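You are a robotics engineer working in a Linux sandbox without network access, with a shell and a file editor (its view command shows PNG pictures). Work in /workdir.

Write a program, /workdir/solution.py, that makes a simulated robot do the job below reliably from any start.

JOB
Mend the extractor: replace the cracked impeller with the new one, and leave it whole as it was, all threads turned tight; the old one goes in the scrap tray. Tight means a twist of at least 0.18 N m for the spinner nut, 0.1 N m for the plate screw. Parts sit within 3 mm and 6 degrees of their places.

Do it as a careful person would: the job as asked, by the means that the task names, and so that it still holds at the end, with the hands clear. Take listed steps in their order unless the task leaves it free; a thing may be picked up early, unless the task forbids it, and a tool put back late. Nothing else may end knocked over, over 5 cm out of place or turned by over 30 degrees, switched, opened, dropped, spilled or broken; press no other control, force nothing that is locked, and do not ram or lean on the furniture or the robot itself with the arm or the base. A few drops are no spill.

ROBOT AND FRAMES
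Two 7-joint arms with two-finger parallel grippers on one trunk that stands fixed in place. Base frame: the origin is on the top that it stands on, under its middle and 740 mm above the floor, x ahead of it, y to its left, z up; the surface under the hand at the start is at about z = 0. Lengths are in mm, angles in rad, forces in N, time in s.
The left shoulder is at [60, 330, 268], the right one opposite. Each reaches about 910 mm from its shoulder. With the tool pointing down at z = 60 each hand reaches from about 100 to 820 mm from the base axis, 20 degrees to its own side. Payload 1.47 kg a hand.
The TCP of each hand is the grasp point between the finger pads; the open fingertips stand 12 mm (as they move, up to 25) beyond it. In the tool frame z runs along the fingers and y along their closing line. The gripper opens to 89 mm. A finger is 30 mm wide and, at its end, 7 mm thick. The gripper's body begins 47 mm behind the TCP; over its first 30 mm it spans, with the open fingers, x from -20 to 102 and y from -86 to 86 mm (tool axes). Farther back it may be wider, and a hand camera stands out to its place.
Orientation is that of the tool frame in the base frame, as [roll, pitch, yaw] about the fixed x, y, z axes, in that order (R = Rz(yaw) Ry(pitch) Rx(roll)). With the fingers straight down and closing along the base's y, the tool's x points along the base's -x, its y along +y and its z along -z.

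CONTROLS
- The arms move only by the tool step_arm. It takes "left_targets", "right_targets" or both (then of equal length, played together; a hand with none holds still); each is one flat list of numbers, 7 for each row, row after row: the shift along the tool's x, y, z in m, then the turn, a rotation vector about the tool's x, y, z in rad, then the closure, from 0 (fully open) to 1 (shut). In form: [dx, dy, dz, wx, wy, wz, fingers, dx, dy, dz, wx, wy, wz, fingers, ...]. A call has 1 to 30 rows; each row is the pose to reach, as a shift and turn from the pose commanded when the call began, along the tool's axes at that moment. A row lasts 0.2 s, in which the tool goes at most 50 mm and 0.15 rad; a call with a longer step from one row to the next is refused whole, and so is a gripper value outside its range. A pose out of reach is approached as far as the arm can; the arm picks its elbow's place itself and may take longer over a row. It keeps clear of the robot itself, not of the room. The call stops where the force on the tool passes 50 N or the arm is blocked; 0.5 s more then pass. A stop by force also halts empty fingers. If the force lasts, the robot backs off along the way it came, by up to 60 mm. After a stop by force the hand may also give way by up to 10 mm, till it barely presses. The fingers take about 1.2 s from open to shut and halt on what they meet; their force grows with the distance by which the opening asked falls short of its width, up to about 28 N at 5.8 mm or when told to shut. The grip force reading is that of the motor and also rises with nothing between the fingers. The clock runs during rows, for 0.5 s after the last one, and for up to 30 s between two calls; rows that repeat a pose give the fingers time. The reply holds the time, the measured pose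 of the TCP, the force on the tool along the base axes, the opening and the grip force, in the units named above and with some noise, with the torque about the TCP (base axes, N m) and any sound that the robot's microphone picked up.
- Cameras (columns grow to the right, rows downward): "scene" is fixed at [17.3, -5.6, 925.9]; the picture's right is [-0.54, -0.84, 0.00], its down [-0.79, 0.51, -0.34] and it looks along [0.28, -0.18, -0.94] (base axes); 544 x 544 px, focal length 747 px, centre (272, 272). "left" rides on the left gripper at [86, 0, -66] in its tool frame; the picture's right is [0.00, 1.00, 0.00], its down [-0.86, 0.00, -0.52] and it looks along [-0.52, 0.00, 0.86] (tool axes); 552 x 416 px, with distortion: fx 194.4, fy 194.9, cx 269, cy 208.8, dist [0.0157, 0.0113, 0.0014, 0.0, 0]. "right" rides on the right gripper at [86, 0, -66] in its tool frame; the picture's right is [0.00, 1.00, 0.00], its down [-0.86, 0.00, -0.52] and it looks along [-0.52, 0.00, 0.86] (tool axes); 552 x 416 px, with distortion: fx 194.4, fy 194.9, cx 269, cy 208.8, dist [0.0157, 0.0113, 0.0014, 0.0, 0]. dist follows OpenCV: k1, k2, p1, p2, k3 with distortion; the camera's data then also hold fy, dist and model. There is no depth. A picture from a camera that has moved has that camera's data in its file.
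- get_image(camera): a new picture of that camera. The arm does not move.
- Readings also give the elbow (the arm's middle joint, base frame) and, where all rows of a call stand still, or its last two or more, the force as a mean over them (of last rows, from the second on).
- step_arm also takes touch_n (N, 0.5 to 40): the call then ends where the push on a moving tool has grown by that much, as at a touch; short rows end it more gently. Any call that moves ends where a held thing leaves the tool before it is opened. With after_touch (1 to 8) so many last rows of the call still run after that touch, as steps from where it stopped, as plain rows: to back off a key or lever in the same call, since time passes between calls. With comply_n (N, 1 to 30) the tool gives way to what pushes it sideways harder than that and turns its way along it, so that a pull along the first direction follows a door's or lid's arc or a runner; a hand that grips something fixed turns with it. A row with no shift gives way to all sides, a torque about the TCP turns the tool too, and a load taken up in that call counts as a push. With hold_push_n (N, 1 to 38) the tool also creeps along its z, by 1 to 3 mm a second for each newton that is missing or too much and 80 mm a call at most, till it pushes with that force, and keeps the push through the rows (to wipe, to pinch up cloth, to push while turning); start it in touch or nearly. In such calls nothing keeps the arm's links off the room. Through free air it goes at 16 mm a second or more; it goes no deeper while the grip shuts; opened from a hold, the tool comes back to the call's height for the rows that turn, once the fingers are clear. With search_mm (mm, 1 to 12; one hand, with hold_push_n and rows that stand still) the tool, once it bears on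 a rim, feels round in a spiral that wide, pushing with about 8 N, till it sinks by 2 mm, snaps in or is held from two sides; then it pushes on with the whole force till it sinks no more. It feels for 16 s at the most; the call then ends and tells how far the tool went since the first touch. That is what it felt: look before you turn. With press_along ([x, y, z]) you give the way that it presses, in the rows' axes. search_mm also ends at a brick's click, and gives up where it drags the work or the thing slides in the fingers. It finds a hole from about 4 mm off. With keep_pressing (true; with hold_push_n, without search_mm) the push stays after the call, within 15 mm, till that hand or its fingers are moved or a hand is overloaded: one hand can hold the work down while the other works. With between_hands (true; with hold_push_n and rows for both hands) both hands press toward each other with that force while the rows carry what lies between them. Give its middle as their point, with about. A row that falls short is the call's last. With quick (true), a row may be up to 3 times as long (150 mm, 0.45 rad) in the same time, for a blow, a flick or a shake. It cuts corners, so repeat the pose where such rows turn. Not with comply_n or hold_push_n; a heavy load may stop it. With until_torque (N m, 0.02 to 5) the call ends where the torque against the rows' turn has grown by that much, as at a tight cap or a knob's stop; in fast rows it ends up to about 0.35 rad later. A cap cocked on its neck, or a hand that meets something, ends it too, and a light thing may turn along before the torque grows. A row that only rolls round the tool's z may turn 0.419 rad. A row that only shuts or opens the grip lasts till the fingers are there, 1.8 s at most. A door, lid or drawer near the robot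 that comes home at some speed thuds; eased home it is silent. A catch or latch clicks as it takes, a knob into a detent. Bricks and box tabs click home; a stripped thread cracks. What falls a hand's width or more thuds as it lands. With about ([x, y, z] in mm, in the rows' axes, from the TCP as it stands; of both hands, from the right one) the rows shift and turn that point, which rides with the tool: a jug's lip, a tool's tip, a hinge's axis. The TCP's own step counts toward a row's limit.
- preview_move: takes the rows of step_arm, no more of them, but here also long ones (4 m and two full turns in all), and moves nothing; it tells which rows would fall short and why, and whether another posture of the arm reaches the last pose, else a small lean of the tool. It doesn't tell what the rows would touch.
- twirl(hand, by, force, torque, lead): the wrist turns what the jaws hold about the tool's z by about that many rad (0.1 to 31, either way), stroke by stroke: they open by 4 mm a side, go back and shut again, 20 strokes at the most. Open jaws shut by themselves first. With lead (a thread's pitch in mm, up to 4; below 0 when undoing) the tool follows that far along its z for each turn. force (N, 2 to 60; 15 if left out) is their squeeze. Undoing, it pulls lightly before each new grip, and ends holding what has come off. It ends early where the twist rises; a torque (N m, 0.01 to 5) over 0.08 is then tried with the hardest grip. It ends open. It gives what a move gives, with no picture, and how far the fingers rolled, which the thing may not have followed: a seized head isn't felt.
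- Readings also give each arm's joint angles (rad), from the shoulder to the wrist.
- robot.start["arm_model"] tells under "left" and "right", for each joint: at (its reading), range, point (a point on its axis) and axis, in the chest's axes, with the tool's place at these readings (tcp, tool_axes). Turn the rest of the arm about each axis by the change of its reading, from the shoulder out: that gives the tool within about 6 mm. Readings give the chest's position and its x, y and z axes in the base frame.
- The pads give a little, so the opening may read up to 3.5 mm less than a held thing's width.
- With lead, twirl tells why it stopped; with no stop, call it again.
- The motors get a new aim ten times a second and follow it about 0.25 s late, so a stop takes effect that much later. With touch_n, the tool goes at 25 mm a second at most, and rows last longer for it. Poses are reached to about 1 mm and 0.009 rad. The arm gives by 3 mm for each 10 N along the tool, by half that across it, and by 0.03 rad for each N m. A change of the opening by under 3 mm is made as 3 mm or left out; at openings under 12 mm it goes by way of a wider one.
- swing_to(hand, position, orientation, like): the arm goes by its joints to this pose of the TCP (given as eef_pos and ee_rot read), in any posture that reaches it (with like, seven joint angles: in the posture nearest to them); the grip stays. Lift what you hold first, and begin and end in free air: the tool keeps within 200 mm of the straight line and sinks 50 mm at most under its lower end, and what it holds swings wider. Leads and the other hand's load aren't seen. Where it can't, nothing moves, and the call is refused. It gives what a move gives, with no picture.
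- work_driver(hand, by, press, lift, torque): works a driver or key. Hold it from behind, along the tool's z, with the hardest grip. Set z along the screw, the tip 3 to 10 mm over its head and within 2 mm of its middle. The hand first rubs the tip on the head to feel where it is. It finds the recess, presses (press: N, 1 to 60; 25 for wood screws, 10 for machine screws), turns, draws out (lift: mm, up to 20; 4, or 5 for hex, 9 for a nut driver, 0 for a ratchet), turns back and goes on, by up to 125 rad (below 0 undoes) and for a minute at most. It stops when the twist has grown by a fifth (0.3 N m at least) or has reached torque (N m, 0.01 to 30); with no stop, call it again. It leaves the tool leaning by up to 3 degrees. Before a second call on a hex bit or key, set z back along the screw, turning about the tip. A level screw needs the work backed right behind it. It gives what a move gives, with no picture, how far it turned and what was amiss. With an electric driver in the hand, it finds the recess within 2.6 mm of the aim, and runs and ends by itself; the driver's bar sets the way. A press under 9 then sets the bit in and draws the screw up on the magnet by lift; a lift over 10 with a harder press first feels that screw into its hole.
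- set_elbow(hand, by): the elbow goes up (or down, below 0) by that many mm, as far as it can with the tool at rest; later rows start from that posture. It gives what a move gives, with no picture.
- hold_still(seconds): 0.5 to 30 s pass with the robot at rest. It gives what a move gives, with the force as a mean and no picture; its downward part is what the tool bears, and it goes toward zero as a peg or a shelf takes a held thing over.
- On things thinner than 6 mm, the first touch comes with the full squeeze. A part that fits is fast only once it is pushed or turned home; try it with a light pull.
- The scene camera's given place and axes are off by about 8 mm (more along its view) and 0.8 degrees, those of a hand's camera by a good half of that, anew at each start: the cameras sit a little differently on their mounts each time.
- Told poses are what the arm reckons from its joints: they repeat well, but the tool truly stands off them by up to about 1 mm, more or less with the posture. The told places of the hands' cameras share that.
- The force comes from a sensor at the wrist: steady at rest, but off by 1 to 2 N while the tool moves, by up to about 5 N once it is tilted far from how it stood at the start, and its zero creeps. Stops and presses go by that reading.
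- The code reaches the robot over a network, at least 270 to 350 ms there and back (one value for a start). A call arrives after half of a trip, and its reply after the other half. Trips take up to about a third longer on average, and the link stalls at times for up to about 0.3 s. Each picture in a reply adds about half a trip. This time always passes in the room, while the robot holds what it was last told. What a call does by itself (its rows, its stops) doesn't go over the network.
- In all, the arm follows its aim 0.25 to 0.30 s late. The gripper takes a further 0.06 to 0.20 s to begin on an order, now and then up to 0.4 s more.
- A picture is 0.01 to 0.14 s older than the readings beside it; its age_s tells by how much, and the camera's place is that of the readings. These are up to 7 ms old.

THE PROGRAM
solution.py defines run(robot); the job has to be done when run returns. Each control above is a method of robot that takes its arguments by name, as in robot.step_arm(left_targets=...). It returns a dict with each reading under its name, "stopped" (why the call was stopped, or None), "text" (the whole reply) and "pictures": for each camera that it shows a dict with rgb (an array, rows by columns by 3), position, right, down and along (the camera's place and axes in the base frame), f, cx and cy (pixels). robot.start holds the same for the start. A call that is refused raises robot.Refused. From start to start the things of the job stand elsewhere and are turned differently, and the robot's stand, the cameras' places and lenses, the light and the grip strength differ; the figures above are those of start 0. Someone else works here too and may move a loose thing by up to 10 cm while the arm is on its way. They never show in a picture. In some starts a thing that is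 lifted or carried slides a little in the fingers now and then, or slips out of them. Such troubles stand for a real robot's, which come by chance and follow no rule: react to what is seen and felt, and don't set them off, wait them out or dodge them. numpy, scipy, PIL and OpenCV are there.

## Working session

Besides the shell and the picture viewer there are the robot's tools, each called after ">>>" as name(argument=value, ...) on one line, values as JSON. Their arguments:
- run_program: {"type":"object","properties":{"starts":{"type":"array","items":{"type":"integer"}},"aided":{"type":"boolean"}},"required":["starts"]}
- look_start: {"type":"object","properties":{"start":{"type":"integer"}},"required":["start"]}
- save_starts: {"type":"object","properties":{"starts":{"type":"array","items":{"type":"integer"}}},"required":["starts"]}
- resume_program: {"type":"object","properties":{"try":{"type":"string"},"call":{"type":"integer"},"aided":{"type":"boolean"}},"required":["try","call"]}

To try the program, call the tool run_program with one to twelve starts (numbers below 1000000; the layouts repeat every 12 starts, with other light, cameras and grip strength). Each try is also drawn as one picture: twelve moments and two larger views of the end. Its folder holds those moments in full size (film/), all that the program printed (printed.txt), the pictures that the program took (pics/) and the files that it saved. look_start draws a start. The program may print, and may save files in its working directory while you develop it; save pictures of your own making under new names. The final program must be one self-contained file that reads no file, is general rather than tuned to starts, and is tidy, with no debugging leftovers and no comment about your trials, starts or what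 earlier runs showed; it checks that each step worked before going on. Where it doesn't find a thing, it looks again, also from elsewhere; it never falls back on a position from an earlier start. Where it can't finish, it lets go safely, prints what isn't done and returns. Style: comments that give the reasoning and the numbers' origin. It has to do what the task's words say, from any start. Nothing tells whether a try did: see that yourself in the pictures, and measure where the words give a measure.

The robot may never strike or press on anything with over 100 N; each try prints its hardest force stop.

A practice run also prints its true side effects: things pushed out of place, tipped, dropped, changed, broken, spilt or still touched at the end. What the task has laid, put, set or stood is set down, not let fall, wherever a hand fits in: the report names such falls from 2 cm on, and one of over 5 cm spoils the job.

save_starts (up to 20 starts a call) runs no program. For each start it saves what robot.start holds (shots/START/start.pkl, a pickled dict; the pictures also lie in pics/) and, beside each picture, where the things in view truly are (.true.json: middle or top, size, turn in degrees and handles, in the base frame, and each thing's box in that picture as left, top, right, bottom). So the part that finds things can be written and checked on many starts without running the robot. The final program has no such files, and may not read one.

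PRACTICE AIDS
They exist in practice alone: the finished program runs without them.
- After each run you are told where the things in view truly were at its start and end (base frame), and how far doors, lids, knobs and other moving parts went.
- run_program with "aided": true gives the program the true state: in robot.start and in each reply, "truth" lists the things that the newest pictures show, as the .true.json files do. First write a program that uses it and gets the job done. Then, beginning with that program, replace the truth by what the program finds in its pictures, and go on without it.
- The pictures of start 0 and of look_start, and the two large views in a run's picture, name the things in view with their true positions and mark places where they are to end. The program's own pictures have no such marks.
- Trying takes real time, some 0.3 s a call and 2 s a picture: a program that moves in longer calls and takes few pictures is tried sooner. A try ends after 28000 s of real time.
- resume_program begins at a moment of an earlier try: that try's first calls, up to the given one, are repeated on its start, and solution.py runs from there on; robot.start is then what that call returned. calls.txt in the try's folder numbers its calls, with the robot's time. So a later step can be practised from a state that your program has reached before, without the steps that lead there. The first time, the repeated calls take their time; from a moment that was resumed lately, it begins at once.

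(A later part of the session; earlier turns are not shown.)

```bash
cd /workdir && wc -l src/* && cat build.sh && cat src/g_job.py
```

```text
    99 src/a_geo.py
   302 src/b_see.py
    50 src/c_parts.py
   286 src/d_room.py
   173 src/e_arm.py
   293 src/f_hands.py
   830 src/g_job.py
  2033 total
#!/bin/bash
# build.sh final | build.sh STOP [run start step]
cd /workdir
if [ "$1" = final ]; then cat src/*.py > solution.py; else
cat src/*.py dev/wrap.py > solution.py
echo "STOP = ${1:-99}" >> solution.py
if [ -n "$2" ]; then python3 - "$2" "$3" "$4" >> solution.py <<'P'
import sys,pickle
r,s,k=map(int,sys.argv[1:4]); c,b=pickle.load(open(f'/workdir/runs/{r:03d}_start{s}/snaps.pkl','rb'))[k]
print('RESUME =',(b,k)); print('call',c,file=sys.stderr)
P
else echo "RESUME = None" >> solution.py; fi; fi
python3 -m pyflakes solution.py 2>/dev/null; python3 -c "import ast;ast.parse(open('/workdir/solution.py').read())"
# ---------------------------------------------------------------------------------- the job

STROKE_OPENING = 40.0  # the fingers between two strokes on the nut, 6 mm off it on each side
FUNNEL = 13.0          # a gap that lets a screw's head through, which is 11 wide
EDGE_TWIST = 0.014     # moves the edges of the plate or the grille by 1 mm


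class Job(Hands):
    """The steps of the repair. Each can be tried again after it went wrong part of the way."""

    def __init__(self, robot):
        super().__init__(robot)
        self.levels = [SCREW_IN, SCREW_IN]  # how high each screw stands
        self.doubts = [0.0, 0.0]  # how far off that may be, after strokes that ended amiss
        self.turns = [0.0, 0.0]  # how far each has been undone
        self.tight = [True, True]
        self.caught = [False, False]  # whether it may hang by the very start of its thread
        self.astray = [False, False]  # whether it may stand beside the mouth of its boss
        self.slid = np.zeros(6)  # how far the fan was slid to make room
        self.driver_turn = self.driver_lean = 0.0  # the hand's yaw on the driver, from the stand's, and its lean
        self.barred = None  # (arm, part) where that arm found no way to the part's place

    # ------------------------------------------------------------------------------ getting to know the table

    def survey(self):
        """Finds everything from above, then calibrates both cameras on the grille."""
        views = {arm: [] for arm in self.arms}
        order = sorted(self.arms, key=lambda arm: abs(arm.aim[1]))
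        for arm in order:
            arm.move(at_height(arm.aim, max(arm.aim[2], 330)))  # over the driver and the easel
        for turn in (0.0, 0.8, -0.8):
            for arm in order:
                for y, yaw in ((110, 0.15), (330, -0.45)):
                    if self.travel(arm, pose((300, y * arm.side), 390, (yaw + turn) * arm.side), OPEN, alone=False):
                        views[arm].append(arm.look())
            everything = sum(views.values(), [])
            fan, score = search(everything, self.grille, self.grille.home, MAP[0, 0] / 2 + MAP[-1, -1] / 2, (330, 640))
            self.stand.pose, votes = find_stand(everything, self.stand)
            scores = [score]
            for part in (self.new, self.tray):
                part.pose, score = search(everything, part, 0, MAP[0, 0] / 2 + MAP[-1, -1] / 2, (330, 640))
                scores.append(score)
            if min(scores) > 0.35 and votes > 0.9:
                break
        else:
            raise Trouble("the fan, the new impeller, the tray or the driver is not to be seen")
        self.housing.pose = at_height(fan, 0)
        self.room.survey(everything)
        for arm in order[::-1]:
            views[arm] += self.calibrate(arm, views[arm])
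        everything = sum(views.values(), [])
        self.housing.pose = find_spout(everything, self.housing.pose)
        for part in (self.new, self.tray, self.stand):
            part.pose, _ = fit(everything, part, part.pose)
        self.room.survey(everything)

    def calibrate(self, arm, earlier):
        """Fits the camera's mounting to pictures of the grille from several sides and heights.

        The earlier pictures were taken from far to its side, and so fix the camera's turn about the tool.
        """
        views, far, seems_at, last = [], [], [], self.grille.at
        for turn, z in ((0.0, 300), (1.7, 240), (0.6, 150), (-0.6, 150), (-1.7, 240)):
            for ahead in (0, 50, 100):  # farther out, where the mast or an arm's base is near
                goal = pose(last[:2] + [ahead, 0], z, arm.azimuth(last) + turn)
                if self.room.clearance(arm, goal, OPEN)[0] > 12 and self.travel(arm, goal):
                    views.append(arm.look())
                    if z > 200:  # closer up, a camera's error is enough to take one louvre for the next
                        at, share = seeming_pose(views[-1], self.grille, last, 25 if far else 130)
                        if share > 0.8:
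                            far.append(views[-1])
                            seems_at.append(at)
                            last = at_height(at, last[2])
                    break
        share = 0
        if len(far) > 1:
            last, _ = fit(far, self.grille, last, seems_at=seems_at)
            last, share = fit(views, self.grille, last, reach=4, seems_at=[last] * len(views))
        if share < 0.8:
            raise Trouble(f"the {arm.name} camera's pictures of the grille don't agree")
        last, _ = fit(views + earlier, self.grille, last, reach=3, seems_at=[last] * len(views + earlier))
        self.housing.pose = at_height(last, 0)
        return views

    # ------------------------------------------------------------------------------ planning

    def swings(self, arm, held, axis, heights):
        """Ranges of yaw, of three, two and one quarter turns, in which the arm can turn a load at that axis."""
        yaws = arm.azimuth(axis) + np.arange(-16, 17) * QUARTER / 8
        grip = inverse(held)
        room = np.min([self.room.clearance(arm, [compose(pose(axis, z, yaw), grip) for yaw in yaws], STROKE_OPENING,
                                           self.housing.pose) for z in heights], 0)
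        for quarters in (3, 2, 1):
            worst = ndimage.minimum_filter1d(room, 8 * quarters + 1, mode="constant", cval=-np.inf)
            best = np.argmax(np.minimum(worst, 30) - 0.1 * np.abs(yaws - yaws[16]))
            if worst[best] > 12:
                yield yaws[best - 4 * quarters], yaws[best + 4 * quarters]

    def driver_choices(self):
        """Ways to grip the driver with which both screws can be turned by half a turn or more at a stroke.

        The hand leans away from its own shoulder where the stand is close to it.
        """
        found = []
        for arm in self.arms:
            for lean in (0.0, 0.15, 0.3, 0.45):
                held = inverse(pose((0, 0), self.driver.grip_height, 0, (lean, 0)))
                swing = min(np.ptp(next(self.swings(arm, held, self.screw_at(k), (SCREW_IN, CARRY)), 0)) for k in (0, 1))
                if swing > 3:
                    found += [(merit + 4 * swing - 40 * lean - 8 * (lean > 0), arm, tool) for tool, room, merit
                              in zip(*self.grips(arm, self.driver, self.driver.at, lean)) if room > 5]
        return best_first(found)

    def presses(self, arm, tool):
        """Poses in which the other hand can hold the spout down while this one grips the grille there."""
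        found = []
        outward = self.housing.pose[3] + QUARTER
        tip = place(self.housing.pose, (SPOUT[0], SPOUT[1], SPOUT_TOP))
        for lean in (0.4, 0.55):
            for turn in (-2.2, -QUARTER, -0.95, 0.95, QUARTER, 2.2):
                corner = (7 * abs(np.sin(turn)) + 13 * abs(np.cos(turn))) * np.sin(lean)  # it touches first
                press = pose(tip, tip[2] + corner, arm.other.unwound(tip, outward + turn), lean * heading(outward))
                press[:3] = place(press, (0, 0, finger_reach(0)))
                poses = [press, compose(press, pose((0, 0), HOVER, 0))]
                room = min(self.room.clearance(arm.other, poses, 0, self.housing.pose,
                                               (tool + [0, 0, up, 0, 0, 0], self.grille.grip_width)).min() for up in (0, 25))
                if room > 5:
                    found.append((min(room, 25) - 3 * abs(press[3] - arm.other.azimuth(tip)) - 20 * lean, press))
        return sorted(found, key=lambda way: -way[0])

    def grille_choices(self):
        """Grips on the grille that leave the other hand a way to the spout.

        Fingers that close along the spout's line are best at keeping the fan from tipping.
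        """
        found, arms = [], [arm for arm in self.arms if self.can_park(arm, self.grille)]
        for rank, (arm, tool) in enumerate(self.choices(self.grille, leans=[0.0])):
            for merit, press in self.presses(arm, tool)[:1] if arm in arms else []:
                found.append((merit - 2 * rank + 15 * abs(np.cos(tool[3] - self.housing.pose[3])), arm, tool, press))
        for arm, tool, press in best_first(found):
            above = compose(press, pose((0, 0), HOVER, 0))
            if any(self.room.routes(arm.other, arm.other.rest, above, OPEN, (tool, self.grille.grip_width))):
                yield arm, tool

    def workable(self, at):
        """Whether the grille and the screws can be reached with the fan at that pose."""
        real, self.housing.pose = self.housing.pose, at
        fine = bool(self.driver_choices()) and (not self.closed or any(self.grille_choices()))
        self.housing.pose = real
        return fine

    # ------------------------------------------------------------------------------ the fan as a whole

    def slide_fan(self, way):
        """Slides the fan over the table by the uppermost part that sits in it."""
        def end(_):
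            return at_height(self.housing.pose + way[-1], part.at[2])

        part = next((part for part in (self.grille, self.plate, self.nut, self.old, self.new) if part.pose is None),
                    None)
        if part is None:
            raise Trouble("there is nothing to slide the fan by")
        arm = self.fetch(part, lambda: self.choices(part, end, (0.0, 0.2, 0.3, 0.4)))
        start = self.housing.pose
        try:
            arm.play(polyline(arm.aim + way, 5), touch_n=15)  # it slides with 5 N
        finally:
            self.housing.pose = pose(arm.load_pose(), 0, start[3])
            self.slid[:2] += (self.housing.pose - start)[:2]
            self.release(arm)
        expected = self.housing.pose
        self.locate(arm, self.housing)
        self.slid[:2] += (self.housing.pose - expected)[:2]

    def make_room(self):
        """Where the fan stands too close to the robot, slides it to the nearest spot with room to spare."""
        for _ in range(3):
            for way in self.room.slides(self.housing, 11):
                spare = 8 if len(way) > 1 else 2  # a slide ends some mm off
                ends = [self.housing.pose + way[-1] + pose(spare * heading(k * QUARTER), 0, 0) for k in range(4)]
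                if not np.any(way[-1] % 20) and all(map(self.workable, ends)):
                    break
            else:
                raise Trouble("there is no room to work on the fan")
            if len(way) == 1:
                return
            self.slide_fan(way)
        raise Trouble("the fan doesn't slide to where there is room")

    def restore_fan(self):
        if np.linalg.norm(self.slid) > 12:
            way = min(self.room.slides(self.housing, 4), key=lambda way: np.linalg.norm(way[-1] + self.slid))
            if len(way) > 1:
                self.slide_fan(way)
        if np.linalg.norm(self.slid) > 30:
            raise Trouble("the fan is not back where it stood")

    # ------------------------------------------------------------------------------ the grille

    def take_off_grille(self):
        """The catch can hold more than the fan weighs, so the other hand holds the spout down."""
        if not self.closed:
            return self.put_aside(self.grille)
        self.make_room()
        arm = self.fetch(self.grille, self.grille_choices)
        holder, start = arm.other, arm.aim
        for _, press in self.presses(arm, arm.aim)[:4]:
            above = compose(press, pose((0, 0), HOVER, 0))
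            if self.travel(holder, above, 0, [press], alone=False):
                break
        else:
            raise Trouble("the other hand doesn't get to the spout")
        if not holder.move(compose(press, pose((0, 0), -6, 0)), 5, touch_n=4) or abs(holder.aim[2] - press[2]) > 5:
            raise Trouble("the other hand missed the spout")
        holder.wait(4, hold_push_n=15)
        idle = arm.push
        for _ in range(10):
            arm.rise(3, 1.5)
            if "pop" in arm.reply["text"] or (arm.pose[2] > start[2] + 5 and idle - arm.push < 3):
                self.closed = False
                break
        else:
            arm.move(start, 3)
        holder.move(above, 8)
        if self.closed:
            raise Trouble("the grille doesn't come off")
        self.retire(holder)
        self.lift(arm)
        self.park(arm)

    def put_aside(self, part):
        """Takes a part that is free off the fan."""
        if not part.aside:
            arms = [arm for arm in self.arms if self.can_park(arm, part)]
            arm = self.fetch(part, lambda: (way for way in self.choices(part) if way[0] in arms))
            self.lift(arm, CARRY + 8)  # the screws hang out below the plate
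            self.park(arm)

    def put_on_grille(self):
        if self.closed:
            return
        arm, at = self.bring_square(self.grille)
        self.seat(arm, at, RIM + 4, 6, EDGE_TWIST)
        for force in (3, 3, 12, 22, 32, 38):
            if force == 3:
                self.wiggle(arm, 1.2, EDGE_TWIST)
            else:
                arm.wait(8, hold_push_n=force)
            if "snap" in arm.reply["text"]:
                break
        else:
            arm.move(arm.pose, 2)
            raise Trouble("the grille doesn't snap in")
        arm.move(arm.pose, 2)
        self.closed = True
        self.release(arm)

    def gauge_housing(self, part, choices):
        """Measures the housing from where the hand will hold the part in it.

        The load is later measured from the same place, so the errors of the camera and the arm cancel.
        """
        for _ in range(3):
            for arm, tool in islice(choices(), 24):
                over = compose(at_height(self.housing.pose, part.home + 10), compose(inverse(part.at), tool))
                over[3] = arm.unwound(over, over[3])
                if self.travel(arm, part.hover(over), OPEN, [over]):
                    break
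            else:
                raise Trouble(f"no hand can take the {part.name} to the housing")
            self.locate(arm, self.housing)
            if np.hypot(*(self.housing.pose - arm.aim)[:2]) < 12:
                arm.align(over)
                self.locate(arm, self.housing)
< truncated lines 297-538 >
...self.housing.pose, NUT_PITCH * (end - start) / (2 * np.pi)
        # The push keeps the fan from turning along while the nut breaks loose.
        arm.wait(3, hold_push_n=12)
        arm.roll(start + 0.7, 0.07, hold_push_n=12)
        arm.move(at_height(arm.aim, arm.pose[2]))
        for _ in range(int(NUT_PITCH * (NUT_TURNS + 3) / climb)):
            arm.roll(end, 0.4, climb)
            nut.seat[2] = min(nut.seat[2] + climb, nut.home + NUT_PITCH * NUT_TURNS)
            if not self.nut_holds(arm):
                self.nut_on = False
                self.lift(arm)
                return self.park(arm)
            self.regrip_nut(arm, axis, start)
        raise Trouble("the spinner nut doesn't come off")

    def start_nut(self):
        """Brings the nut to the shaft and turns it till its thread has caught; returns as grip_nut does."""
        nut = self.nut

        def choices():
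            ways = self.choices(nut, lambda _: at_height(self.housing.pose, nut.home))
            return (way for way in ways if self.nut_swing(way[0]))

        arm = self.fetch(nut, choices)
        self.lift(arm)
        for _ in range(3):
            start, end = self.begin_strokes(arm, self.housing.pose, (nut.home, CARRY), False)
            self.locate(arm, self.housing)
            if self.over(arm, self.housing.pose, CARRY):
                break
        self.check_load(arm)
        axis, nut.seat[2] = self.housing.pose, nut.home + NUT_PITCH * NUT_TURNS
        for radius in (0, 1.0, 1.8, 2.6):
            arm.align(arm.carrying(pose(axis, SHAFT_TOP + 4, start)))
            self.lower(arm, pose(axis, nut.seat[2], start))
            if radius:
                self.wiggle(arm, radius)
            arm.roll(end, 0.3, hold_push_n=4, until_torque=0.25)
            if self.nut_holds(arm):
                nut.seat[2] += NUT_PITCH * (end - start) / (2 * np.pi)
                self.nut_on = True
                return arm, self.nut_swing(arm) or (end, start)
            arm.rise(SHAFT_TOP + 4 - arm.load_pose()[2], 3)
            arm.roll(start, 0.4)
        raise Trouble("the spinner nut doesn't catch its thread")

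    def put_on_nut(self):
        nut = self.nut
        arm, (end, start) = self.grip_nut() if self.nut_on else self.start_nut()
        axis, climb = self.housing.pose, NUT_PITCH * (end - start) / (2 * np.pi)
        for _ in range(int(NUT_PITCH * (NUT_TURNS + 2) / -climb)):
            self.regrip_nut(arm, axis, start)
            near = nut.seat[2] + climb < nut.home + 0.6 * NUT_PITCH
            tight = self.tighten(arm, end, 0.1 if near else 0.4, 10, 0.22)
            nut.seat[2] = max(nut.seat[2] + NUT_PITCH * (arm.load_yaw - start) / (2 * np.pi), nut.home)
            arm.move(at_height(arm.aim, arm.pose[2]))
            if tight:
                self.release(arm)
                if nut.seat[2] < nut.home + 2 * NUT_PITCH:
                    return
                self.take_off_nut()
                raise Trouble("the spinner nut binds before it is down")
        raise Trouble("the spinner nut doesn't go tight")

    # ------------------------------------------------------------------------------ plate and impellers

    def take_off_plate(self):
        self.turn_screws(undo=True)
        try:
            self.put_aside(self.plate)
        except Stuck:  # a screw still holds by its last turn
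            self.caught = [True, True]
            raise

    def centre_screws(self, arm):
        """Slides the plate over the table along a shrinking spiral, which sweeps its screws to their holes' middles.

        They stand up to 2 mm off there, and one that hangs over 1.5 mm off misses its boss and topples.
        """
        spiral = np.zeros((84, 6))
        spiral[:, :2] = (np.linspace(3.6, 0.5, 84) * heading(np.arange(84) * QUARTER / 2)).T
        arm.play([*(arm.aim + spiral), arm.aim, arm.aim])
        # The joints' play shifts the hand by up to 1 mm as it starts to rise; that is undone before the heads hang.
        middle = arm.pose
        arm.rise(SCREW_HANG / 2, 2)
        arm.move(at_height(arm.aim + middle - arm.pose, arm.aim[2] + 2))

    def feel_for_bosses(self, arm):
        """Circles slowly down through the height at which the screws' tips meet their bosses.

        A screw that lands on the edge of the mouth leans over it, and the plate then drags it that way only.
        """
        helix = np.zeros((64, 6))
        helix[:, :2], helix[:, 2] = 1.4 * heading(np.arange(64) * QUARTER / 2).T, np.linspace(-3.2, -6.7, 64)
        arm.play([*(arm.aim + helix), at_height(arm.aim, arm.aim[2] + helix[-1, 2])])

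    def seat_plate(self, arm, at):
        """Lowers the plate into the rim; tells whether it got home.

        A wiggle can topple a screw that already touches its boss. So the plate is first only pressed, for a
        screw that finds its boss gives a pull like a touch, and then slid away from the side on which it hangs.
        """
        arm.align(arm.carrying(at_height(at, RIM + 2.5)))
        idle = arm.read("moment")
        self.feel_for_bosses(arm)
        for _ in range(5):
            height = self.lower(arm, at)
            if height < 2:
                return True
            arm.wait(5, hold_push_n=3)
            if arm.load_pose()[2] - at[2] > height - 1.5:
                x, y, _ = arm.read("moment") - idle
                if np.hypot(x, y) > 0.08:  # 3 N on one edge make 0.2 N m
                    arm.move(arm.aim + pose(1.3 * heading(np.arctan2(-x, y)), 0, 0), 0.3, hold_push_n=3)
                else:
                    self.wiggle(arm, 1.0, EDGE_TWIST)
        return self.lower(arm, at) < 2

    def put_on_plate(self):
        if self.plate.pose is not None:
            self.astray = [True, True]
            arm, at = self.bring_square(self.plate)
            home = self.seat_plate(arm, at)
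            if arm.load_pose()[2] > RIM - 1:  # inside the rim, only a leaning screw can prop it up
                raise Trouble("the plate doesn't go into the rim")
            self.release(arm)
            if home:
                view = self.locate(arm, self.housing)
                self.astray = [not self.screw_stands(view, k) for k in (0, 1)]
        self.right_screws()

    def screw_at(self, k, z=0.0, inward=0.0, aside=0.0):
        """A pose on a screw's axis, or beside it, with the fan's yaw."""
        x, y = SCREWS[k]
        return compose(self.housing.pose, pose((x - inward * np.sign(x), y + aside), z, 0))

    def screw_stands(self, view, k):
        """Whether the picture shows that screw upright; one that leans has its head 4 to 7 mm off."""
        at = self.screw_at(k, self.levels[k])
        found, share = fit([view], SCREW_HEAD, at, np.array([3, 3, 0, 0, 0, 0]), 5)
        return share > AGREE and np.linalg.norm((found - at)[:2]) < 2.4

    def funnel_screw(self, arm, k, yaw, radial):
        """Pushes a screw's head over its boss, along the fingers' closing line; returns how high they felt the plate.

        They never close on it, for a screw that is let go under strain springs away. The rim leaves them no room
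        to open toward it, so there they come down beside the screw and slide over it with a fixed gap.
        """
        def tool(z, *shift):
            return pose(self.screw_at(k, 0, *shift), z, yaw)

        arm.opening = FUNNEL if radial else 34
        reach = finger_reach(arm.opening)
        arm.align(tool(RIM + 10 + reach, 3, 29 * radial))
        arm.rise(-20, 2.5, touch_n=3)
        felt, low = arm.pose[2] - reach, arm.pose[2] + 1.5
        arm.move(tool(low, 3, 29 * radial))
        if radial:
            arm.play(polyline([arm.aim, tool(low, 0, 26), tool(low)], 3), touch_n=3)
        else:
            arm.grip(FUNNEL)
            arm.grip(24)
        arm.move(at_height(arm.aim, RIM + 10 + reach), 4)
        return felt

    def right_screw(self, k):
        """Funnels a screw from two sides in turn; tells whether it and the plate were already right."""
        ways, at = [], self.screw_at(k)
        for arm, turn, quarter in product(self.arms, (0, np.pi), (QUARTER, -QUARTER)):
            middle = arm.unwound(at, at[3] + turn + quarter / 2)
            tools = np.array([pose(at, z, middle + t * quarter) for z in (140, 82) for t in (-0.5, 0.5)])
            room = self.room.clearance(arm, tools, 34, self.housing.pose).min()
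            if room > 5:
                merit = min(room, 30) - 4 * abs(middle - arm.azimuth(at)) - arm.radius(at) / 40 + 10 * arm.at_work
                ways.append((merit, arm, tools))
        arm, tools = next(((arm, tools) for arm, tools in best_first(ways) if self.travel(arm, tools[0], 34, tools[1:])),
                          (None, None))
        if arm is None:
            raise Trouble("no hand can reach a plate screw")
        stands = self.screw_stands(self.locate(arm, self.housing), k)
        if np.hypot(*(self.screw_at(k) - arm.aim)[:2]) > 12:
            return False  # the fan isn't where it was
        right = self.funnel_screw(arm, k, tools[0, 3], False) < PLATE_TOP + 2 and stands
        if not right:
            self.funnel_screw(arm, k, tools[1, 3], True)
            self.funnel_screw(arm, k, tools[0, 3], False)
        arm.move(at_height(arm.aim, 140), 15)
        return right

    def right_screws(self):
        for _ in range(5):
            for k in np.flatnonzero(self.astray):
                self.astray[k] = not self.right_screw(k)
        if any(self.astray):
            raise Trouble("a plate screw doesn't stand in its boss")

    def tray_spot(self, arm):
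        """The place in the tray that lies handiest for the arm, 10 mm or more from the tray's walls."""
        spots = place(self.tray.pose, [(x, y, 0) for x in (0, -18, 18) for y in (0, -8, 8)])
        return pose(min(spots, key=lambda spot: abs(arm.radius(spot) - HANDY)), TRAY_FLOOR, 0)

    def bring_round(self, part, target, end):
        """Fetches an impeller and brings it over the pose end(arm) in the tray or housing, which is then measured."""
        def choices():
            return (way for way in self.choices(part, end) if self.barred != (way[0], part))

        if not any(choices()):  # no one grip will do at both ends, so it is set down between the arms
            arm = self.fetch(part, lambda: self.choices(part, leans=(0.0, 0.2, 0.4) if part.aside else (0.0, 0.2)))
            self.lift(arm)
            self.park(arm, pose((HANDY, 0), 0, 0))
            self.barred = self.barred if any(choices()) else None
        arm = self.fetch(part, choices)
        self.lift(arm)
        for _ in range(3):
            at = self.bring_handily(arm, end(arm))
            if at is None:
                self.barred = arm, part
                raise Trouble(f"there is no way to the {target.name} with the {part.name}")
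            self.locate(arm, target)
            if self.over(arm, end(arm), CARRY):
                self.check_load(arm, exact=target is self.housing)
                return arm, pose(end(arm), at[2], at[3])
        raise Trouble(f"the {target.name} doesn't stay in one place")

    def scrap_old(self):
        arm, at = self.bring_round(self.old, self.tray, self.tray_spot)
        arm.move(arm.carrying(at_height(at, 45)), 12)
        if self.lower(arm, at) > 6:
            raise Trouble("the old impeller doesn't go down into the tray")
        self.release(arm, TRAY_FLOOR)

    def put_in_new(self):
        arm, at = self.bring_round(self.new, self.housing, lambda _: at_height(self.housing.pose, self.new.home))
        self.seat(arm, at, RIM + 4, 4)
        self.release(arm)

    # ------------------------------------------------------------------------------ the whole

    def free_hands(self):
        """After a trouble: puts away what is held and takes both hands back to their rests."""
        for arm in self.arms:
            arm.move(arm.pose)
        for arm in self.arms:
            part = arm.load
            if part is None:
                if arm.aim[2] < 200:
                    arm.rise(HOVER, 10)
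            elif abs(arm.width - part.grip_width) > 4:
                self.fallen, arm.load = (arm, part, arm.load_pose(), arm.taken_at), None
                arm.grip(part.opening)
                arm.rise(HOVER + 20, 10)
            elif part is self.driver:
                arm.rise(max(POST_TOP + 15 - arm.load_pose()[2], 1), 3)
                self.stow_driver(arm)
            elif self.fastened(part):
                self.release(arm)
            else:
                self.lift(arm)
                self.park(arm)
        if self.fallen:
            self.find_fallen(*self.fallen)
            self.fallen = None
        for arm in sorted(self.arms, key=lambda arm: -np.hypot(*arm.aim[4:])):  # a leaning hand is the outer one
            self.retire(arm)

    def let_go(self):
        """The last resort: sets down what is still held right where it is."""
        for arm in self.arms:
            if arm.load:
                self.lower(arm, pose((0, 0), 0, 0))
                self.release(arm, 0)

    def steps(self):
        return [("finding the things", self.survey),
                ("taking off the grille", self.take_off_grille),
                ("undoing the plate screws", lambda: self.turn_screws(undo=True)),
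                ("taking off the plate", self.take_off_plate),
                ("taking off the spinner nut", self.take_off_nut),
                ("putting the cracked impeller in the tray", self.scrap_old),
                ("putting in the new impeller", self.put_in_new),
                ("tightening the spinner nut", self.put_on_nut),
                ("putting on the plate", self.put_on_plate),
                ("tightening the plate screws", lambda: self.turn_screws(undo=False)),
                ("snapping on the grille", self.put_on_grille),
                ("sliding the fan back", self.restore_fan),
                ("taking the hands clear", self.free_hands)]

    def works(self, name, step):
        try:
            step()
        except (Trouble, self.arms[0].robot.Refused) as trouble:
            print(f"While {name}: {trouble}.")
            return False
        return True

    def attempt(self, name, step):
        for _ in range(6):
            if self.works(name, step):
                return True
            if not any(self.works("freeing the hands", self.free_hands) for _ in range(3)):
                self.works("letting go", self.let_go)
                break
            if not self.closed:  # someone may have pushed the fan to where it can't be worked on
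                self.works("making room", self.make_room)
        return False


def run(robot):
    job = Job(robot)
    steps = job.steps()
    for done, (name, step) in enumerate(steps):
        if not job.attempt(name, step):
            print("Not done: " + "; ".join(name for name, _ in steps[done:]) + ".")
            return
    print("The new impeller is in, the extractor is whole, and the cracked impeller is in the tray.")
```

```bash
cd /workdir && ./build.sh final && sed -n 295,540p src/g_job.py
```

```text
    # ------------------------------------------------------------------------------ threads

    def begin_strokes(self, arm, axis, heights, undo):
        """Carries the load over the axis, to the start of the widest stroke there is room for."""
        for swing in self.swings(arm, arm.held, axis, heights):
            start, end = swing if undo else swing[::-1]
            stroke = arm.carrying(line(pose(axis, heights[0], start), pose(axis, heights[0], end), turn=QUARTER))
            if self.travel(arm, arm.carrying(pose(axis, CARRY, start)), then=stroke):
                return start, end
        raise Trouble(f"there is no room to turn the {arm.load.name}")

    def tighten(self, arm, end, step, press, torque):
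        """Turns the load clockwise toward the yaw end; tells whether the twist reached that torque twice in a row.

        Only a twist that is felt on the move counts: at rest the fan creeps round and takes it off.
        """
        def bites(yaw, step):
            return arm.roll(yaw, step, hold_push_n=press, until_torque=max(torque - arm.twist, torque / 2))

        while arm.load_yaw > end + 0.03:
            if bites(max(end, arm.load_yaw - 2.4), step):  # as far as fits into one call
                arm.wait(2, hold_push_n=press)
                if bites(arm.load_yaw - 0.4, 0.05):
                    return True
        return False

    def take_driver(self):
        """Draws the driver from its stand. If it slides in the fingers, it goes straight back for a new grip."""
        arm = self.fetch(self.driver, self.driver_choices)
        start, width, held = arm.aim, arm.width, arm.held
        self.driver_turn, self.driver_lean = start[3] - self.stand.pose[3], np.hypot(*start[4:])
        self.lift(arm, POST_TOP + 15)
        try:
            self.check_load(arm)
            # In a sound grip the tip is within 4 mm of where it should be.
            if abs(arm.width - width) > 0.5 or np.linalg.norm((arm.held - held)[:3]) > 6:
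                raise Trouble("the driver slid in the fingers")
        except Trouble:
            if arm.width > self.driver.grip_width / 2:
                arm.move(start, 5, touch_n=10)
                if arm.pose[2] < start[2] + 40:  # the tip is well inside the bore
                    self.release(arm)
            raise
        return arm

    def gauge_driver(self, arm, mark, at, beside):
        """Stands the driver's tip beside a mark, and measures both in one picture; returns the mark's pose.

        The touch gives the tip's height, which the camera can hardly tell from its place.
        """
        self.check_load(arm)
        arm.move(arm.carrying(at_height(beside, beside[2] + 14)))
        self.lower(arm, at_height(beside, beside[2] - 6))
        arm.wait(4, hold_push_n=5)
        view, stands = arm.look(), arm.load_pose()
        arm.rise(16, 6)
        whole = Part("driver", 17, 205, QUARTER, self.driver.edges + TIP)
        tip, share = fit([view], whole, at_height(stands, beside[2]), np.array([4, 2, 0, 0.02, 0.04, 0.005]), 5)
        found, seen = fit([view], mark, at, np.array([1, 1, 1, 0, 0, 0]), 4)
        if abs(stands[2] - beside[2]) > 8 or min(share, seen) < AGREE:
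            raise Trouble(f"the driver's tip and the {mark.name} are not where they should be")
        arm.held = compose(inverse(view.tool), tip)
        return found

    def stow_driver(self, arm):
        def bore():
            at = self.driver.at
            return pose(at, at[2], arm.unwound(at, at[3] + self.driver_turn + aside))

        for _ in range(3):
            for aside in (0, 0.3, -0.3):
                if self.bring(arm, bore(), POST_TOP + 15):
                    break
            else:
                raise Trouble("there is no way back to the stand")
            self.locate(arm, self.stand)
            if self.over(arm, bore(), POST_TOP + 15):
                break
        mouth = at_height(bore(), POST_TOP)
        mouth[:2] = self.gauge_driver(arm, BORE_MOUTH, mouth, compose(mouth, pose((0, 10), 0, 0)))[:2]
        self.seat(arm, at_height(mouth, POST_TOP - 15), POST_TOP + 4)
        # The bore is long and close, so it takes some force to set a leaning driver upright.
        for radius in (0, 2, 4):
            if radius:
                self.wiggle(arm, radius, force=6)
            if self.lower(arm, at_height(mouth, self.driver.home), 10) < 6:
                return self.release(arm)
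        raise Trouble("the driver sticks in its stand")

    def turn_screws(self, undo):
        todo = [k for k in (0, 1) if (self.turns[k] < SCREW_TURNS or self.caught[k] if undo else not self.tight[k])]
        if not todo:
            return
        self.right_screws()
        arm = self.take_driver()
        for k in todo:
            try:
                if not any(self.turn_screw(arm, k, undo) for _ in range(5)):
                    raise Trouble("a plate screw doesn't " + ("come out" if undo else "go tight"))
            finally:
                self.astray[k] = not undo and not self.tight[k] and self.turns[k] > SCREW_TURNS - 1.5
        self.stow_driver(arm)

    def aim_driver(self, arm, k, undo):
        """Sets the driver's tip over a screw; returns the screw's axis and the yaws at which a stroke starts and ends."""
        for _ in range(3):
            start, end = self.begin_strokes(arm, self.screw_at(k), (SCREW_IN, CARRY), undo)
            self.locate(arm, self.housing)
            if self.over(arm, self.screw_at(k), CARRY):
                break
        aside = 18 * np.sign(np.sin(self.housing.pose[3] - start) + 1e-9)  # the shaft mustn't hide the screw
        beside = pose(self.screw_at(k, aside=aside), PLATE_TOP, start)
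        axis = self.gauge_driver(arm, SCREW_HEAD, self.screw_at(k, self.levels[k]), beside)
        if np.linalg.norm(arm.held[:3]) > self.driver.grip_height + 17:  # the fingers are then on its cap
            raise Trouble("the driver has slid too far down the fingers")
        if np.hypot(*arm.held[4:]) < self.driver_lean - 0.08:  # the hand needs most of its lean to reach the stand
            raise Trouble("the driver has swivelled in the fingers")
        arm.align(arm.carrying(pose(axis, SCREW_OUT + SCREW_RECESS + 3, start)))
        return axis, start, end

    def enter_recess(self, arm, axis, level, undo):
        arm.tare()
        self.lower(arm, pose(axis, level, 0))
        arm.wait(2, hold_push_n=7)
        # A twist to and fro would make a free screw catch its thread and jam.
        free = level > SCREW_OUT - 1.5
        if arm.load_pose()[2] > level + 1.5 and not (free and undo):
            self.wiggle(arm, 1.0, 0 if free or undo else 0.2, 4)

    def leave_recess(self, arm, axis, level):
        """Slowly, lest the tip take a free screw along."""
        arm.move(arm.carrying(pose(axis, max(arm.load_pose()[2], level) + SCREW_RECESS + 3, arm.load_yaw)), 2)

    def turn_screw(self, arm, k, undo):
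        """Turns a screw free or tight; gives up where the tip's height shows that it left the recess or slid.

        Strokes of whole quarter turns keep the cross in line with its recess.
        """
        axis, start, end = self.aim_driver(arm, k, undo)
        if self.caught[k]:  # a screw that has only just caught its thread jams, but runs true once it is further in
            arm.roll(min(start + np.pi, end), 0.4)
            self.enter_recess(arm, axis, self.levels[k], False)
            arm.roll(start, 0.2, hold_push_n=7, until_torque=0.15)
            self.turns[k], self.caught[k] = SCREW_TURNS - 1.2, False
            self.leave_recess(arm, axis, self.levels[k])
            arm.roll(start, 0.4)
        turn, done = (end - start) / (2 * np.pi), False
        for _ in range(int((SCREW_TURNS + 2.5) / abs(turn))):
            level = self.levels[k]
            self.enter_recess(arm, axis, level, undo)
            if undo:  # from 0.3 N m on the fan turns along, which only the first loosening may take
                self.tight[k] = False
                bites = arm.roll(end, 0.4, hold_push_n=7, until_torque=0.15 if level > SCREW_IN + 2 else 0.5)
            else:  # fast rows overshoot, so they are kept for where the screw is far from home
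                near = level + SCREW_PITCH * turn < SCREW_IN + 1
                bites = self.tighten(arm, end, 0.12 if near else 0.4, 9, 0.16)
            tip = arm.load_pose()[2]
            top = tip > SCREW_OUT - 1.5
            expected = np.clip(level + SCREW_PITCH * turn, SCREW_IN, SCREW_OUT)
            lost = abs(tip - expected) > 1.5 + self.doubts[k]
            if lost:  # the screw may or may not have turned along
                self.levels[k], self.doubts[k] = (level + expected) / 2, self.doubts[k] + 0.4
            else:
                self.levels[k], self.doubts[k] = np.clip(tip, SCREW_IN, SCREW_OUT), 0.0
                # The count of turns has to agree with the height, but a free screw rises no further.
                shown, turns = (tip - SCREW_IN) / SCREW_PITCH, self.turns[k] + (arm.load_yaw - start) / (2 * np.pi)
                self.turns[k] = np.clip(turns, shown - 0.6, np.inf if top else shown + 0.7)
                self.tight[k] = not undo and bites and tip < SCREW_IN + 1.2
                self.caught[k] = undo and bites and top
                done = self.turns[k] >= SCREW_TURNS and not self.caught[k] if undo else self.tight[k]
            if bites and top and not undo:  # it went in askew
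                arm.roll(start, 0.2, hold_push_n=4, until_torque=0.15)
            self.leave_recess(arm, axis, level)
            if lost or done or bites:
                break
            arm.roll(start, 0.4)
        arm.move(arm.carrying(pose(axis, CARRY, arm.load_yaw)), 2)
        return done

    def nut_holds(self, arm):
        """Whether the nut is on its thread: a pull of 2 mm then takes about 5 N."""
        start = arm.pose
        arm.play([at_height(arm.aim, start[2] + up) for up in (0, 1, 2.2, 2.2, 2.2)])
        holds = arm.pose[2] < start[2] + 1.2
        if holds:
            arm.move(at_height(arm.aim, start[2]))
        return holds

    def regrip_nut(self, arm, axis, yaw):
        arm.grip(STROKE_OPENING)
        arm.held = inverse(pose((0, 0), self.nut.grip_height, 0))
        arm.move(arm.carrying(pose(axis, self.nut.seat[2], arm.load_yaw)))
        arm.roll(yaw, 0.4)
        arm.tare()
        arm.grip(0)
        if abs(arm.width - self.nut.grip_width) > 3:
            raise Trouble("the fingers lost the nut")

    def nut_swing(self, arm):
        held = inverse(pose((0, 0), self.nut.grip_height, 0))
        return next(self.swings(arm, held, self.housing.pose, (self.nut.home, CARRY)), None)

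    def grip_nut(self):
        """Grips the nut on its shaft at the start of an undoing stroke; returns the arm and that stroke's yaws."""
        def choices():
            ways = best_first([(np.ptp(swing) - arm.radius(self.housing.pose) / 1000, arm, swing)
                               for arm in self.arms for swing in [self.nut_swing(arm)] if swing])
            height = self.nut.seat[2] + self.nut.grip_height
            return [(arm, pose(self.housing.pose, height, swing[0])) for arm, swing in ways]

        arm = self.fetch(self.nut, choices)
        swing = self.nut_swing(arm)
        if swing is None:
            raise Trouble("there is no room to turn the nut")
        return arm, swing

    def take_off_nut(self):
        nut = self.nut
        if not self.nut_on:
            return self.put_aside(nut)
        arm, (start, end) = self.grip_nut()
        axis, climb = self.housing.pose, NUT_PITCH * (end - start) / (2 * np.pi)
        # The push keeps the fan from turning along while the nut breaks loose.
        arm.wait(3, hold_push_n=12)
        arm.roll(start + 0.7, 0.07, hold_push_n=12)
        arm.move(at_height(arm.aim, arm.pose[2]))
        for _ in range(int(NUT_PITCH * (NUT_TURNS + 3) / climb)):
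            arm.roll(end, 0.4, climb)
            nut.seat[2] = min(nut.seat[2] + climb, nut.home + NUT_PITCH * NUT_TURNS)
            if not self.nut_holds(arm):
                self.nut_on = False
                self.lift(arm)
                return self.park(arm)
            self.regrip_nut(arm, axis, start)
        raise Trouble("the spinner nut doesn't come off")

    def start_nut(self):
        """Brings the nut to the shaft and turns it till its thread has caught; returns as grip_nut does."""
        nut = self.nut

        def choices():
            ways = self.choices(nut, lambda _: at_height(self.housing.pose, nut.home))
            return (way for way in ways if self.nut_swing(way[0]))

        arm = self.fetch(nut, choices)
        self.lift(arm)
```

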